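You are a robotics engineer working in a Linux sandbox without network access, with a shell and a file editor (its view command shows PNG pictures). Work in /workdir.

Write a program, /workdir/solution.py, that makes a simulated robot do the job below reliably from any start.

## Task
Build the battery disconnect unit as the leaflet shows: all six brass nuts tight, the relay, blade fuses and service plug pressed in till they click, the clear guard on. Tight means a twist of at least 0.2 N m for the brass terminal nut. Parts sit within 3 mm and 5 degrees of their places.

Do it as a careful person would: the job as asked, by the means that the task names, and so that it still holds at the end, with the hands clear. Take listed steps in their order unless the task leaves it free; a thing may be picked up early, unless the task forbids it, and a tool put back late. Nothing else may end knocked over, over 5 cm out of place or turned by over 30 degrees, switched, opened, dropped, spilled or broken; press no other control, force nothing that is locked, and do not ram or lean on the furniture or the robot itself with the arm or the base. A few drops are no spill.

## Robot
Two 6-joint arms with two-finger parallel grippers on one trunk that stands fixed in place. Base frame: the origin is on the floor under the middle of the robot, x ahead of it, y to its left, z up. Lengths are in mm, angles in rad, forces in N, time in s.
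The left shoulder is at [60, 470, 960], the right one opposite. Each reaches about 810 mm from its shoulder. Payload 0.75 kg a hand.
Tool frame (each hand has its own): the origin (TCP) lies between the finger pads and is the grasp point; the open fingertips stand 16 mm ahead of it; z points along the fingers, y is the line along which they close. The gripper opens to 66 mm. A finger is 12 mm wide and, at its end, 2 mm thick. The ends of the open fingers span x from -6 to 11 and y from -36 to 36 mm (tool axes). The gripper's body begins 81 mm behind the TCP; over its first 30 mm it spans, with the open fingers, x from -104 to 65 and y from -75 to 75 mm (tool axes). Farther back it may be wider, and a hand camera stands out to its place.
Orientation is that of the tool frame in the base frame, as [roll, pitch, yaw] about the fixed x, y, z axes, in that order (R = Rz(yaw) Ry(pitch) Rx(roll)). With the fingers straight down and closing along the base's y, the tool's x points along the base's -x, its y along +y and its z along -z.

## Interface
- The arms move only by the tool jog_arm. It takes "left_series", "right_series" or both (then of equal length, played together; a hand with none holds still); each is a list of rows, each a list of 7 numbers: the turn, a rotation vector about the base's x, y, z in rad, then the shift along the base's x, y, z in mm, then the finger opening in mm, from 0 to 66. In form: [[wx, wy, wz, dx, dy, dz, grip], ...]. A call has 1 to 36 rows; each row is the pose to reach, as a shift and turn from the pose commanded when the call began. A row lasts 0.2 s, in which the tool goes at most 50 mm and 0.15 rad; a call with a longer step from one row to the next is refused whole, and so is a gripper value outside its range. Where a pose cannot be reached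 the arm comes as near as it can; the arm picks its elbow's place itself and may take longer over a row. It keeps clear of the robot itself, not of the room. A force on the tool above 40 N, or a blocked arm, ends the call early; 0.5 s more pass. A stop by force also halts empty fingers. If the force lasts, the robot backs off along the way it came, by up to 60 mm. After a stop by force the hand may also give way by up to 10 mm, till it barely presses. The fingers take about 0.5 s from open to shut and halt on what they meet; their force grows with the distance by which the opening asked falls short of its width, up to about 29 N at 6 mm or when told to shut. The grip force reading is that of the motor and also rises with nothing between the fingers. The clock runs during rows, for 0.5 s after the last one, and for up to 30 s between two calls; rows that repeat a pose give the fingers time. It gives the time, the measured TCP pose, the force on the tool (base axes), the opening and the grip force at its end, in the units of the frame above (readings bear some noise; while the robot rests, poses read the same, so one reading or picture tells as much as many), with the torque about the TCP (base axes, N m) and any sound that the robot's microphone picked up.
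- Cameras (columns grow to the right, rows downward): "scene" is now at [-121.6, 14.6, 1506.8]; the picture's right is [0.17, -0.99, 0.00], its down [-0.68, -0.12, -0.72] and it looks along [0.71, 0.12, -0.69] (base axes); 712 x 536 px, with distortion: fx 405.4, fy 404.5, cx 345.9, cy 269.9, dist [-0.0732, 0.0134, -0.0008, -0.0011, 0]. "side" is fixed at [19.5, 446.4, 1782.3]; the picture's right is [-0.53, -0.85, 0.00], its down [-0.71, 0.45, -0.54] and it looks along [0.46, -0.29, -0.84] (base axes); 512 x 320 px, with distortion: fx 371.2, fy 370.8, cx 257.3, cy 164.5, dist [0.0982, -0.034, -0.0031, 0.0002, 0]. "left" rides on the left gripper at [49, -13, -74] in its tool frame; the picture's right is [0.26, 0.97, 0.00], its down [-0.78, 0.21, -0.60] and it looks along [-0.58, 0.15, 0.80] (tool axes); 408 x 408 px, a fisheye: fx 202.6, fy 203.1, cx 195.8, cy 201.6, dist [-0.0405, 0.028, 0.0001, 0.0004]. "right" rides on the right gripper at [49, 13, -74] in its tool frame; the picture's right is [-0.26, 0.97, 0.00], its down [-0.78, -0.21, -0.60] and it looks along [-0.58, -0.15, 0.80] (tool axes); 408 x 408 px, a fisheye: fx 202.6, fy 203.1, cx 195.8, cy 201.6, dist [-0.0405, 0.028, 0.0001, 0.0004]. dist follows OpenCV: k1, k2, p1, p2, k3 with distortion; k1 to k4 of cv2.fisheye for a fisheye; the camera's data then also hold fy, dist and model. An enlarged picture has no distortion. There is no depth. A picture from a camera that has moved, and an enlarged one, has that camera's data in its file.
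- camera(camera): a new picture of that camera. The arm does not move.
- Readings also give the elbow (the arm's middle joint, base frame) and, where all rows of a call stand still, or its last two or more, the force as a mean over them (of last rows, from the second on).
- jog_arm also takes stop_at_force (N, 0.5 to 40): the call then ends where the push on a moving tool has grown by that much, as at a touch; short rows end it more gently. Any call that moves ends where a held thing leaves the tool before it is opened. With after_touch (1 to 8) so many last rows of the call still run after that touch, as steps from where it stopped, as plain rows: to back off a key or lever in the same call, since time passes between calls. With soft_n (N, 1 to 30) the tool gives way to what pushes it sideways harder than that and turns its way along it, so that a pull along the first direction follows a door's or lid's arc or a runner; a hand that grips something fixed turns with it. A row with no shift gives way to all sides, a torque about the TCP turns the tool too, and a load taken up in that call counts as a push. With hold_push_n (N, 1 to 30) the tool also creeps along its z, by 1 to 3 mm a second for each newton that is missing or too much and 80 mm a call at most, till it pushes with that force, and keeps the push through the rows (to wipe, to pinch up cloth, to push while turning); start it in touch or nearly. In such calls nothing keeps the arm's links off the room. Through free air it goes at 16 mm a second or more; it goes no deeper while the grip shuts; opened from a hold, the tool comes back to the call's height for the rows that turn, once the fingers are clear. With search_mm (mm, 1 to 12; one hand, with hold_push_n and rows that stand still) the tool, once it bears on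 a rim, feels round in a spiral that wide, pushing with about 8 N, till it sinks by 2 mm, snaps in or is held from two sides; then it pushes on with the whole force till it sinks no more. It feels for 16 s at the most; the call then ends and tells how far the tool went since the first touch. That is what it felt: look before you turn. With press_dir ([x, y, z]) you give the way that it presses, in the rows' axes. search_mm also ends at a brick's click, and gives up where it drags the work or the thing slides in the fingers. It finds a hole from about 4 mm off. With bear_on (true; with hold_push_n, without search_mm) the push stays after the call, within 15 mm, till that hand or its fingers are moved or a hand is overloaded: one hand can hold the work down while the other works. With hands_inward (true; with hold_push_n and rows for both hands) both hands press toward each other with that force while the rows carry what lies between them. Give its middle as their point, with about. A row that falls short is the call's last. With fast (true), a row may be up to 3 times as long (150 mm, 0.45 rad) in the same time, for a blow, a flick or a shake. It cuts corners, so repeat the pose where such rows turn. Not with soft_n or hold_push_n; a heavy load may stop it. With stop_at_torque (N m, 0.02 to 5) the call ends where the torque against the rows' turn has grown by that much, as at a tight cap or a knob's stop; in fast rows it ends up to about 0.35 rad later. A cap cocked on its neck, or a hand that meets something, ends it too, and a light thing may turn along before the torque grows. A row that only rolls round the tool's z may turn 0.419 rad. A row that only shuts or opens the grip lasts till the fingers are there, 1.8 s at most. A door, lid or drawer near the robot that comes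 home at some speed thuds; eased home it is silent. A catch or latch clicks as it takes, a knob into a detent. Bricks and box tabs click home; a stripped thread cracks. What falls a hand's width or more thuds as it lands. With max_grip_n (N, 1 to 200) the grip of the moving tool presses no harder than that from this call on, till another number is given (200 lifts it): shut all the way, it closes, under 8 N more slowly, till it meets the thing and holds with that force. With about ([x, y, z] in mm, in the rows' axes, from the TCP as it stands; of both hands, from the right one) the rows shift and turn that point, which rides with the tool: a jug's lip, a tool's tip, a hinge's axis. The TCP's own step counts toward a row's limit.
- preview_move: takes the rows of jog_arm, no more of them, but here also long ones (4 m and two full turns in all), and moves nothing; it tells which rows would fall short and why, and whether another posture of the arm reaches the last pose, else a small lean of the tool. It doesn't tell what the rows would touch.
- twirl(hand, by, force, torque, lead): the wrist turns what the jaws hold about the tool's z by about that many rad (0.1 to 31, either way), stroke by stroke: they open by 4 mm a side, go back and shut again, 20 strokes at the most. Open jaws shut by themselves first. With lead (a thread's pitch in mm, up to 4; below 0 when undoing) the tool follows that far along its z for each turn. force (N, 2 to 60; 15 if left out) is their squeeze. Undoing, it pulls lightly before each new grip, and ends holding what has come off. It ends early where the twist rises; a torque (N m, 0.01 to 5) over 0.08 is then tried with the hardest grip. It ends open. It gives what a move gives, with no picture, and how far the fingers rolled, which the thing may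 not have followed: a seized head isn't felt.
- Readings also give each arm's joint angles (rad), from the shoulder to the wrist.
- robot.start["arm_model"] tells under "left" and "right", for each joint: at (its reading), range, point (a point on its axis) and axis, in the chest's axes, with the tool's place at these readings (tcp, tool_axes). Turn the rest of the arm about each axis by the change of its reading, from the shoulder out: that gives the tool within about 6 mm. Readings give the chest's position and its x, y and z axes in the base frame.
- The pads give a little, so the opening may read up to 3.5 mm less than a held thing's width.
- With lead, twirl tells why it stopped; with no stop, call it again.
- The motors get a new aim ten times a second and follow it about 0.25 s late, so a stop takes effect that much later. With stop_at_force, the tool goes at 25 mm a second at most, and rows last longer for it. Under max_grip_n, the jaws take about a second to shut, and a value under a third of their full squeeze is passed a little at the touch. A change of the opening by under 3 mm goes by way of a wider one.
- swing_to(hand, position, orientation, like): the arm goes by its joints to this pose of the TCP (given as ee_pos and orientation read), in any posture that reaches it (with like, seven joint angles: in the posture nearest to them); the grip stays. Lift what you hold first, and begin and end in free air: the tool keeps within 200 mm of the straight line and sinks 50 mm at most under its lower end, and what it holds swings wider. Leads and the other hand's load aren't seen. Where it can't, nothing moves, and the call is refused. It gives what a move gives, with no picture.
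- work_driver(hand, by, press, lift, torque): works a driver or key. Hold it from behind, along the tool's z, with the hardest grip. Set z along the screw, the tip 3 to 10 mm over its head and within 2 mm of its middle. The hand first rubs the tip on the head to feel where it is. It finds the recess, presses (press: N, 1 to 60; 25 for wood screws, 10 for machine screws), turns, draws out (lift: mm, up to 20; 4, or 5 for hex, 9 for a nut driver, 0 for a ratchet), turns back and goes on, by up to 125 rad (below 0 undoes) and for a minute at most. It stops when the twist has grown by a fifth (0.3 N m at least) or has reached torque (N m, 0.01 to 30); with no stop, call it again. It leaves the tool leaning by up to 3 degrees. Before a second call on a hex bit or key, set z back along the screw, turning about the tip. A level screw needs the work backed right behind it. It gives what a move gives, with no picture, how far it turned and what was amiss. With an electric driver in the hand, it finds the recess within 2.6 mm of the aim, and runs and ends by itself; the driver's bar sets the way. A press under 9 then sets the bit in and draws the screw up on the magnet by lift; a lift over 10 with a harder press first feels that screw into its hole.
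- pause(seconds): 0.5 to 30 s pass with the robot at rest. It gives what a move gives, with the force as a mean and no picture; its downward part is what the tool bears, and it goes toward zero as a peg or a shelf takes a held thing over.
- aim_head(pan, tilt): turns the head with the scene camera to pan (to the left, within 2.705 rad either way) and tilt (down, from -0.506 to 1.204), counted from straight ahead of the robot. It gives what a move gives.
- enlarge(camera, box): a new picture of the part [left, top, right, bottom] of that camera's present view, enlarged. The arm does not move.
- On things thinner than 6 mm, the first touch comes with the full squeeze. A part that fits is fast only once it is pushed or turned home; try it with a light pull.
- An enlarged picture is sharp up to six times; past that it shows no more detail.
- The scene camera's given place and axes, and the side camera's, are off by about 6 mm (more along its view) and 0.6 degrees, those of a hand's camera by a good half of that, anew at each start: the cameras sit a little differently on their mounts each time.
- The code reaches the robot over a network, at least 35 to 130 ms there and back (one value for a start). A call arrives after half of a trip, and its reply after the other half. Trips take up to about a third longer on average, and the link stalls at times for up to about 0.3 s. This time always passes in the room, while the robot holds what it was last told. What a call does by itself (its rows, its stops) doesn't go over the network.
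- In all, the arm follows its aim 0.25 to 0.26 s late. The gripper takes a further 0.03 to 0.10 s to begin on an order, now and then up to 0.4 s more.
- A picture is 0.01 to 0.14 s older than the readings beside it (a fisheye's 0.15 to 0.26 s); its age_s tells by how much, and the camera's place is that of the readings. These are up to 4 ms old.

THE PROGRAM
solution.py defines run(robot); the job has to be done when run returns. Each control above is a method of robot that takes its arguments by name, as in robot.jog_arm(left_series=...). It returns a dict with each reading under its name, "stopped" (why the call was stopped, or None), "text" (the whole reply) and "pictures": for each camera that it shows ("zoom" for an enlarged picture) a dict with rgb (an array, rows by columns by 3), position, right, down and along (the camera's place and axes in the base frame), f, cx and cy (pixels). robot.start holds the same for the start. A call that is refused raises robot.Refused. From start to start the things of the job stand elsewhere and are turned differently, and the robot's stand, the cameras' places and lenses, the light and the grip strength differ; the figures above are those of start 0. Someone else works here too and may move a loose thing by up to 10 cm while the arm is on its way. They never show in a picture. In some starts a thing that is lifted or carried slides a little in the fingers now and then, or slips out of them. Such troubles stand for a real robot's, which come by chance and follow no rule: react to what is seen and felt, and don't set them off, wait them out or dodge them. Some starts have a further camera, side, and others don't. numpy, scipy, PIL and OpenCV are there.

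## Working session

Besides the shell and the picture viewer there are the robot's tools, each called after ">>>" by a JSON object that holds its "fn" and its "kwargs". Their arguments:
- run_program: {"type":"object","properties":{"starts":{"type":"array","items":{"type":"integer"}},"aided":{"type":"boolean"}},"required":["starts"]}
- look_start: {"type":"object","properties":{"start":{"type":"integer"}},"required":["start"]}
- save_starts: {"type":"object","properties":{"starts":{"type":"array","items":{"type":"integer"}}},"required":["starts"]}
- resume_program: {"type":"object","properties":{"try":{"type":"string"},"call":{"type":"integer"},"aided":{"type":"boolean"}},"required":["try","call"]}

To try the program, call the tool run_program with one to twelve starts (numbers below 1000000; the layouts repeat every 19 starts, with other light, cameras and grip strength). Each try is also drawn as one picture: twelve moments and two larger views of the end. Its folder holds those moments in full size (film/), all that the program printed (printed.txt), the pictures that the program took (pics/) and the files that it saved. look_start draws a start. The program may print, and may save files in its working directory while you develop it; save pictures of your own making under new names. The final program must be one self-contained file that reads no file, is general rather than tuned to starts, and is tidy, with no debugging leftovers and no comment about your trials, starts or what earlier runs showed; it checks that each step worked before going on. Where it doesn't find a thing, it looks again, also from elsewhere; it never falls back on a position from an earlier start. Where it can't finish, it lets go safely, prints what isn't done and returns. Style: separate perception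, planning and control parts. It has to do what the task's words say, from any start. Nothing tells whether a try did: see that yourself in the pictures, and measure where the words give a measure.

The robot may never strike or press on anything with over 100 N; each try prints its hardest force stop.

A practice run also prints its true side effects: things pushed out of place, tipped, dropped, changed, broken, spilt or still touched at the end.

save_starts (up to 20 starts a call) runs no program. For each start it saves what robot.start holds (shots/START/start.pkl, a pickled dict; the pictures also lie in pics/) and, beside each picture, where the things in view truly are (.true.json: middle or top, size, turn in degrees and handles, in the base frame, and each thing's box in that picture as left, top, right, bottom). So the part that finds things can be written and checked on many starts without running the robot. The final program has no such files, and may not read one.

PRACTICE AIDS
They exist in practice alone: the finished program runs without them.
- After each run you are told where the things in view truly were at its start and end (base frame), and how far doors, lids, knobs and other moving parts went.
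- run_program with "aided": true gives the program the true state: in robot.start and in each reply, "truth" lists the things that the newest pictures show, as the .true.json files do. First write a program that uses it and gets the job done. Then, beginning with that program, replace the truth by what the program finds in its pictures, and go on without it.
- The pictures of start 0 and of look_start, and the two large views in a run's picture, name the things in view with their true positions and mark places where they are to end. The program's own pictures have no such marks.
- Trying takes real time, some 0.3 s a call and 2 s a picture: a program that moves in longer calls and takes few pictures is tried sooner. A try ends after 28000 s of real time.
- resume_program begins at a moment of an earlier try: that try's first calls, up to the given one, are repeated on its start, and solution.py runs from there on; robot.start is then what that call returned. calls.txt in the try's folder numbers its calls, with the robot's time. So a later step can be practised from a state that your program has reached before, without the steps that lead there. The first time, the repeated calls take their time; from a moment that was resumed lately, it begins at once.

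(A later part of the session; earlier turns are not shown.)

View /workdir/tmp/det4.png

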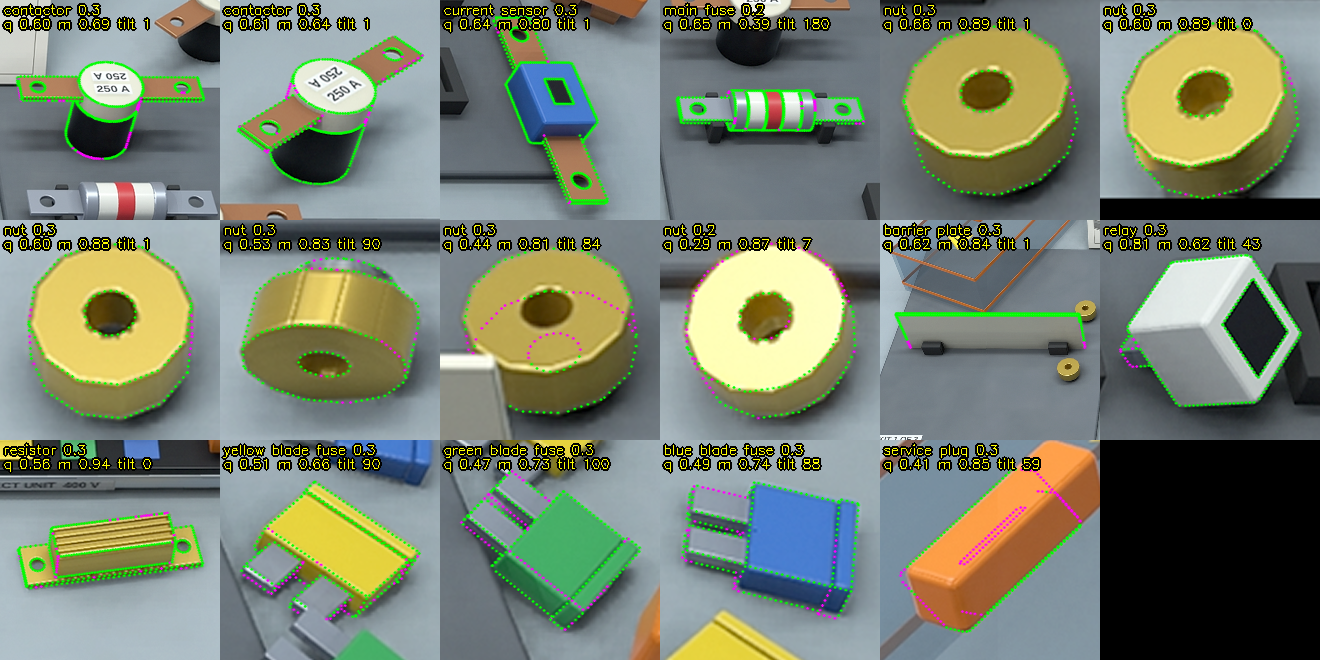

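```bash
cd /workdir; ls; wc -l src/*.py dev/*.py
```

```text
dev
mont.py
pics
py
runs
shots
solution.py
src
start0
tmp
  302 src/a_geometry.py
  128 src/b_kinematics.py
  269 src/c_fitting.py
  171 src/d_models.py
  209 src/e_search.py
  177 src/f_world.py
  158 src/g_control.py
   51 dev/bundle.py
   59 dev/hx.py
   46 dev/kin.py
   96 dev/pmodels.py
    9 dev/rig.py
   25 dev/viz.py
 1700 total
```

```bash
cd /workdir; cat src/a_geometry.py src/b_kinematics.py
```

```text
import itertools
import math

import cv2
import numpy as np
from scipy.spatial import ConvexHull
from scipy.spatial.transform import Rotation

# ----------------------------------------------------------------------------
# Geometry (lengths in mm, angles in rad, poses as 4 x 4 matrices)
# ----------------------------------------------------------------------------

DEG = math.pi / 180
UP = np.array([0.0, 0.0, 1.0])


def rot_x(a):
    c, s = math.cos(a), math.sin(a)
    return np.array([[1, 0, 0], [0, c, -s], [0, s, c]])


def rot_y(a):
    c, s = math.cos(a), math.sin(a)
    return np.array([[c, 0, s], [0, 1, 0], [-s, 0, c]])


def rot_z(a):
    c, s = math.cos(a), math.sin(a)
    return np.array([[c, -s, 0], [s, c, 0], [0, 0, 1]])


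def rot_exp(w):
    return cv2.Rodrigues(np.asarray(w, float))[0]


def rot_log(R):
    return Rotation.from_matrix(R).as_rotvec()


def norm(v):
    return float(np.linalg.norm(v))


def unit(v):
    v = np.asarray(v, float)
    return v / np.maximum(np.linalg.norm(v, axis=-1, keepdims=True), 1e-12)


def wrap(a):
    return (a + math.pi) % (2 * math.pi) - math.pi


def make_pose(R=None, p=None):
    T = np.eye(4)
    if R is not None:
        T[:3, :3] = R
    if p is not None:
        T[:3, 3] = p
    return T


def shift(x=0.0, y=0.0, z=0.0):
    return make_pose(None, (x, y, z))


def inverse(T):
    return make_pose(T[:3, :3].T, -T[:3, :3].T @ T[:3, 3])


def apply(T, points):
    return np.asarray(points, float) @ T[:3, :3].T + T[:3, 3]


def nudge(T, step):
    """The pose shifted by step[:3] and turned about its own origin by step[3:] (base axes)."""
    return make_pose(rot_exp(step[3:]) @ T[:3, :3], T[:3, 3] + step[:3])


def difference(T, S):
    """The step that nudges S into T."""
    return np.r_[T[:3, 3] - S[:3, 3], rot_log(T[:3, :3] @ S[:3, :3].T)]


def blend(S, T, share):
    return nudge(S, difference(T, S) * share)


def turned_about(T, R, point):
    return make_pose(R @ T[:3, :3], R @ (T[:3, 3] - point) + point)


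def rotation_between(a, b):
    axis = np.cross(a, b)
    if norm(axis) < 1e-9:
        return np.eye(3) if a @ b > 0 else rot_exp(unit(np.cross(a, (0.6, 0.7, 0.4))) * math.pi)
    return rot_exp(unit(axis) * math.atan2(norm(axis), a @ b))


def yaw_of(T):
    return math.atan2(T[1, 0], T[0, 0])


def tilt_of(T):
    return math.acos(max(-1.0, min(1.0, T[2, 2])))


# ----------------------------------------------------------------------------
# Shapes: every thing is a set of convex pieces
# ----------------------------------------------------------------------------

COLOURS = {
    "bench": (140, 160, 178), "mat": (80, 90, 105), "black": (22, 24, 28), "slate": (66, 72, 86),
    "white": (195, 200, 210), "cream": (180, 182, 170), "steel": (120, 130, 155), "brass": (150, 130, 40),
    "copper": (135, 82, 50), "orange": (200, 95, 30), "red": (160, 25, 35), "yellow": (200, 185, 30),
    "green": (35, 135, 60), "blue": (35, 85, 180), "hole": (0, 0, 0), "finger": (20, 20, 22),
}
MATERIAL = {name: i for i, name in enumerate(COLOURS)}
MOST_PLANES = 28


class Piece:
    """The convex hull of some points. A mark is a flat piece painted on a face that looks along 'face'."""

    def __init__(self, points, material, face=None, edges=True):
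        self.points = np.asarray(points, float)
        self.material = MATERIAL[material]
        self.face = None if face is None else np.asarray(face, float)
        self.has_edges = edges

    def moved(self, R=np.eye(3), p=(0, 0, 0)):
        self.points = self.points @ R.T + p
        self.face = None if self.face is None else R @ self.face
        return self

    def hull(self):
        """Its planes, and its edges as (point, point, normal, normal)."""
        if self.face is not None:
            n = len(self.points)
            planes = self._planes(ConvexHull(np.vstack([self.points + 0.05 * self.face, self.points - 0.05 * self.face])))[0]
            return planes, [(i, (i + 1) % n, self.face, self.face) for i in range(n)]
        hull = ConvexHull(self.points)
        planes, index = self._planes(hull)
        edges = []
        for k, (simplex, neighbours) in enumerate(zip(hull.simplices, hull.neighbors)):
            for j, other in enumerate(neighbours):
                if index[k] < index[other]:
                    edges.append((simplex[j - 1], simplex[j - 2], planes[index[k], :3], planes[index[other], :3]))
        return planes, edges

    @staticmethod
    def _planes(hull):
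        same = np.abs(hull.equations[:, None] - hull.equations[None]).max(-1) < 1e-5
        first, index = np.unique(same.argmax(1), return_inverse=True)
        return hull.equations[first], index


def box(x, y, z, material, radius=0.0, edges=True):
    """A box between the given bounds, its edges rounded by radius."""
    low, high = np.array([x, y, z], float).T
    signs = np.array(list(itertools.product((-1, 1), repeat=3)))
    middle, half = (low + high) / 2, (high - low) / 2
    if not radius:
        return Piece(middle + signs * half, material, edges=edges)
    cuts = 0.586 * radius * (1 - np.eye(3))
    return Piece(np.vstack([middle + signs * (half - cut) for cut in cuts]), material, edges=edges)


def span(middle, size):
    return middle - size / 2, middle + size / 2


def ring(x, y, z, diameter, sides):
    a = np.arange(sides) * 2 * math.pi / sides
    r = diameter / 2 * (1 if sides == 12 else 1 + (math.pi / sides) ** 2 / 3)
    return np.c_[x + r * np.cos(a), y + r * np.sin(a), np.full(sides, z)]


def drum(x, y, z, diameter, material, top_diameter=None, sides=24):
    """An upright cylinder or cone."""
    return Piece(np.vstack([ring(x, y, z[0], diameter, sides), ring(x, y, z[1], top_diameter or diameter, sides)]), material)


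def disc(x, y, z, diameter, material, facing=1):
    return Piece(ring(x, y, z, diameter, 16), material, face=UP * facing)


def patch(x, y, z, material, facing=1):
    return Piece([(x[0], y[0], z), (x[1], y[0], z), (x[1], y[1], z), (x[0], y[1], z)], material, face=UP * facing)


class Shape:
    """Convex pieces in one frame, prepared for casting rays, finding edges and measuring gaps."""

    def __init__(self, pieces):
        self.pieces = pieces
        self.points = np.vstack([p.points for p in pieces])
        self.material = np.array([p.material for p in pieces])
        self.solid = np.array([p.face is None for p in pieces])
        self.low = np.array([p.points.min(0) for p in pieces]) - 0.06
        self.high = np.array([p.points.max(0) for p in pieces]) + 0.06
        self.bounds = np.array([self.low.min(0), self.high.max(0)])
        self.middle = self.bounds.mean(0)
        self.hull = self.points[ConvexHull(self.points).vertices]
        self.radius = float(np.linalg.norm(self.points - self.middle, axis=1).max())
        self.planes = np.zeros((len(pieces), MOST_PLANES, 4), np.float32)
        ends, normals, owners, first = [], [], [], 0
        for k, piece in enumerate(pieces):
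            planes, edges = piece.hull()
            self.planes[k] = planes[np.arange(MOST_PLANES) % len(planes)]
            for i, j, a, b in edges if piece.has_edges else ():
                ends.append((first + i, first + j))
                normals.append((a, b))
                owners.append(k)
            first += len(piece.points)
        ends, owners = np.array(ends, int).reshape(-1, 2), np.array(owners, int)
        # Where two pieces of one material share an edge there is a seam, and nothing to see.
        keys = np.c_[np.round(self.points[ends].sum(1), 2), self.material[owners]]
        _, key, repeats = np.unique(keys, axis=0, return_inverse=True, return_counts=True)
        single = repeats[key.ravel()] == 1
        self.edge_ends, self.edge_owner = ends[single], owners[single]
        self.edge_normals = np.array(normals, float).reshape(-1, 2, 3)[single]
        self.edge_sharp = ((self.edge_normals[:, 0] * self.edge_normals[:, 1]).sum(1) < 0.55) | ~self.solid[self.edge_owner]

    def cast(self, origin, directions):
        """For each ray: how far it goes to the first piece (inf for none), and that piece."""
        far, which = np.full(len(directions), np.inf), np.zeros(len(directions), int)
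        to_middle = self.middle - origin
        along = directions @ to_middle
        near = np.flatnonzero((to_middle @ to_middle - along ** 2 < self.radius ** 2) & (along > -self.radius))
        if not len(near):
            return far, which
        d = directions[near].astype(np.float32)
        enter, leave = np.float32(0), np.float32(np.inf)
        for axis in range(3):
            scale = 1 / np.where(np.abs(d[:, axis, None]) < 1e-9, np.float32(1e-9), d[:, axis, None])
            a = scale * (self.low[:, axis] - origin[axis]).astype(np.float32)
            b = scale * (self.high[:, axis] - origin[axis]).astype(np.float32)
            enter, leave = np.maximum(enter, np.minimum(a, b)), np.minimum(leave, np.maximum(a, b))
        ray, piece = np.nonzero(enter <= leave)
        slope = np.einsum("npk,nk->np", self.planes[piece, :, :3], d[ray])
        slope[np.abs(slope) < 1e-9] = 1e-9
        t = -(self.planes[:, :, :3] @ origin + self.planes[:, :, 3]).astype(np.float32)[piece] / slope
        enter = np.where(slope < 0, t, 0).max(1)
        hit = np.flatnonzero(enter < np.where(slope > 0, t, np.inf).min(1))
        hit = hit[np.argsort(-enter[hit])]
        far[near[ray[hit]]], which[near[ray[hit]]] = enter[hit], piece[hit]
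        return far, which

    def gap(self, points, limit):
        """How far each point lies outside the solid pieces (below 0 inside), up to limit."""
        result = np.full(len(points), float(limit))
        near = np.flatnonzero(((points > self.bounds[0] - limit) & (points < self.bounds[1] + limit)).all(1))
        if len(near):
            p, pieces = points[near], np.flatnonzero(self.solid)
            inside = ((p[:, None] > self.low[pieces] - limit) & (p[:, None] < self.high[pieces] + limit)).all(2)
            point, piece = np.nonzero(inside)
            planes = self.planes[pieces[piece]]
            np.minimum.at(result, near[point], (np.einsum("npk,nk->np", planes[..., :3], p[point]) + planes[..., 3]).max(1))
        return result


class Frame:
    """A pose that is being estimated, with what is believed of it beforehand."""

    def __init__(self, pose):
        self.pose = pose.copy()
        self.belief = self.weight = self.covariance = None

    def expect(self, shift_mm, turn_rad, pose=None):
        """Believe that it lies at this pose (its present one if left out), give or take so much."""
        self.belief = (self.pose if pose is None else pose).copy()
        self.weight = np.diag(1 / np.r_[np.broadcast_to(shift_mm, 3), np.broadcast_to(turn_rad, 3)] ** 2)
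        return self


class Body(Frame):
    """A shape at a pose."""

    def __init__(self, shape, pose):
        super().__init__(pose)
        self.shape = shape

    def cast(self, origin, directions):
        R = self.pose[:3, :3]
        return self.shape.cast((origin - self.pose[:3, 3]) @ R, directions @ R)

    def gap(self, points, limit):
        return self.shape.gap((points - self.pose[:3, 3]) @ self.pose[:3, :3], limit)

    def middle(self):
        return apply(self.pose, self.shape.middle)


def cast_rays(bodies, origin, directions):
    """For each ray: the distance to the first thing, its material, and that thing's index (-1 for none)."""
    far = np.full(len(directions), np.inf)
    material, index = np.full(len(directions), MATERIAL["bench"]), np.full(len(directions), -1)
    for k, body in enumerate(bodies):
        t, piece = body.cast(origin, directions)
        nearer = t < far
        far[nearer], material[nearer], index[nearer] = t[nearer], body.shape.material[piece[nearer]], k
    return far, material, index
from a_geometry import *  # build: drop

# ----------------------------------------------------------------------------
# Kinematics
# ----------------------------------------------------------------------------

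SIDES = ("left", "right")
UPPER_ARM, ELBOW_OFFSET, FOREARM, WRIST_TO_TOOL = 300.0, 59.55, 300.0, 199.75
JOINT_RANGE = np.array([[-3.05, 3.05], [-1.81, 1.2217], [0.035, 3.1], [-3.05, 3.05], [-1.83, 2.199], [-3.054, 3.054]])


class Chain:
    """An arm's six joints: waist, shoulder, elbow, forearm roll, wrist pitch, wrist roll."""

    def __init__(self, side):
        self.sign = 1 if side == "right" else -1
        self.shoulder = np.array([60.0, -470.0 * self.sign, 960.0])

    def links(self, q):
        """The poses of the upper arm (at the shoulder), the forearm (at the wrist) and the tool."""
        upper = rot_z(self.sign * q[0]) @ rot_y(q[1])
        fore = upper @ rot_y(q[2]) @ rot_z(self.sign * q[3])
        tool = fore @ rot_y(q[4]) @ rot_z(self.sign * q[5])
        wrist = self.shoulder + upper @ (ELBOW_OFFSET, 0, UPPER_ARM) + FOREARM * fore[:, 2]
        return make_pose(upper, self.shoulder), make_pose(fore, wrist), make_pose(tool, wrist + WRIST_TO_TOOL * tool[:, 2])

    def pose(self, q):
        return self.links(q)[2]

    def jacobian(self, q):
        upper, fore, tool = self.links(q)
        elbow, wrist = apply(upper, (ELBOW_OFFSET, 0, UPPER_ARM)), fore[:3, 3]
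        axes = np.array([self.sign * UP, upper[:3, 1], upper[:3, 1], self.sign * fore[:3, 2], fore[:3, 1], self.sign * tool[:3, 2]])
        pivots = np.array([self.shoulder, self.shoulder, elbow, wrist, wrist, wrist])
        return np.vstack([np.cross(axes, tool[:3, 3] - pivots).T, axes.T])

    def solve(self, poses):
        """The joint angles (elbow up, wrist bent forward) for one pose or an array of poses."""
        R = poses[..., :3, :3]
        x, y, z = np.moveaxis(poses[..., :3, 3] - WRIST_TO_TOOL * R[..., 2] - self.shoulder, -1, 0)
        waist, out = np.arctan2(y, x), np.hypot(x, y)
        upper, kink = math.hypot(UPPER_ARM, ELBOW_OFFSET), math.atan2(ELBOW_OFFSET, UPPER_ARM)
        reach = np.clip(np.hypot(out, z), 50.0, upper + FOREARM)
        bend = np.arccos(np.clip((reach ** 2 - upper ** 2 - FOREARM ** 2) / (2 * upper * FOREARM), -1, 1))
        shoulder = np.arctan2(out, z) - np.arctan2(FOREARM * np.sin(bend), upper + FOREARM * np.cos(bend)) - kink
        slope = (shoulder + bend + kink)[..., None]
        outward = np.cos(waist)[..., None] * R[..., 0, :] + np.sin(waist)[..., None] * R[..., 1, :]
        across = np.cos(waist)[..., None] * R[..., 1, :] - np.sin(waist)[..., None] * R[..., 0, :]
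        under = np.cos(slope) * outward - np.sin(slope) * R[..., 2, :]
        along = np.sin(slope) * outward + np.cos(slope) * R[..., 2, :]
        return np.stack([self.sign * waist, shoulder, bend + kink, self.sign * np.arctan2(across[..., 2], under[..., 2]),
                         np.arccos(np.clip(along[..., 2], -1, 1)), self.sign * np.arctan2(along[..., 1], -along[..., 0])], -1)


def joint_slack(q):
    """How far (rad) postures are from the joints' limits, a stretched elbow and a straight wrist; below 0 they are of no use."""
    low = np.array([-2.0, -1.2, 0.42, -2.2, 0.22, JOINT_RANGE[5, 0] + 0.03])
    high = np.array([2.0, JOINT_RANGE[1, 1] - 0.025, 2.7, 2.2, JOINT_RANGE[4, 1] - 0.04, JOINT_RANGE[5, 1] - 0.03])
    return np.minimum(q - low, high - q).min(-1)


def tool_axes(tilt, heading, yaw):
    """A tool that points down, its x along yaw, then is tilted so that the fingers point toward heading."""
    return rot_exp(tilt * np.array([math.sin(heading), -math.cos(heading), 0])) @ rot_z(yaw) @ rot_x(math.pi)


class Calibration:
    """What the readings of one arm leave out: offsets of its joints, of its foot and of its camera on the hand."""

    SPREAD = np.r_[np.array([1.2, 0.6, 0.5, 2.5, 1.5, 3.0]) * DEG, [8.0] * 3, [0.7 * DEG] * 3, [2.0] * 3, [0.3 * DEG] * 3]
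    SCATTER = np.r_[[0.3] * 3, [0.07 * DEG] * 3]

    def __init__(self, chain, camera):
        """camera: the camera's stated pose in the tool frame."""
        self.chain, self.camera = chain, camera
        self.offsets = np.zeros(18)
        self.covariance = np.diag(self.SPREAD ** 2)
        self.sightings = []

    def foot(self, offsets=None):
        step = (self.offsets if offsets is None else offsets)[6:12]
        return nudge(shift(*self.chain.shoulder), step) @ shift(*-self.chain.shoulder)

    def links(self, q):
        foot = self.foot()
        return [foot @ link for link in self.chain.links(q + self.offsets[:6])]

    def pose(self, q):
        """Where the tool truly is at the joint readings q."""
        return self.links(q)[2]

    def solve(self, poses):
        """The joint readings at which the tool truly is at these poses."""
        return self.chain.solve(inverse(self.foot()) @ poses) - self.offsets[:6]

    def mount(self):
        """The camera's true pose in the tool frame."""
        return nudge(self.camera, self.offsets[12:])

    def _eye(self, q, offsets):
        return self.foot(offsets) @ self.chain.pose(q + offsets[:6]) @ nudge(self.camera, offsets[12:])

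    def _slopes(self, q):
        eye = self._eye(q, self.offsets)
        steps = np.diag(self.SPREAD * 1e-3)
        return eye, np.array([difference(self._eye(q, self.offsets + step), eye) for step in steps]).T / np.diag(steps)

    def doubt(self, q):
        """The covariance of the camera's pose at the joint readings q."""
        J = self._slopes(q)[1]
        return J @ self.covariance @ J.T + np.diag(self.SCATTER ** 2)

    def learn(self, q, eye, covariance):
        """Takes in that the camera was seen to be at the pose eye. Sightings that disagree with the rest count little."""
        self.sightings.append((q, eye, np.linalg.inv(covariance + np.diag(self.SCATTER ** 2))))
        for doubting in (False, False, True, True, True):
            H = np.diag(1 / self.SPREAD ** 2)
            b = -H @ self.offsets
            for angles, seen, weight in self.sightings:
                expected, J = self._slopes(angles)
                miss = difference(seen, expected)
                weight = weight / (1 + doubting * (miss @ weight @ miss) / 15)
                H, b = H + J.T @ weight @ J, b + J.T @ weight @ miss
            self.covariance = np.linalg.inv(H)
            self.offsets = self.offsets + self.covariance @ b

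    def misses(self):
        return np.array([difference(seen, self._eye(q, self.offsets)) for q, seen, _ in self.sightings])
```

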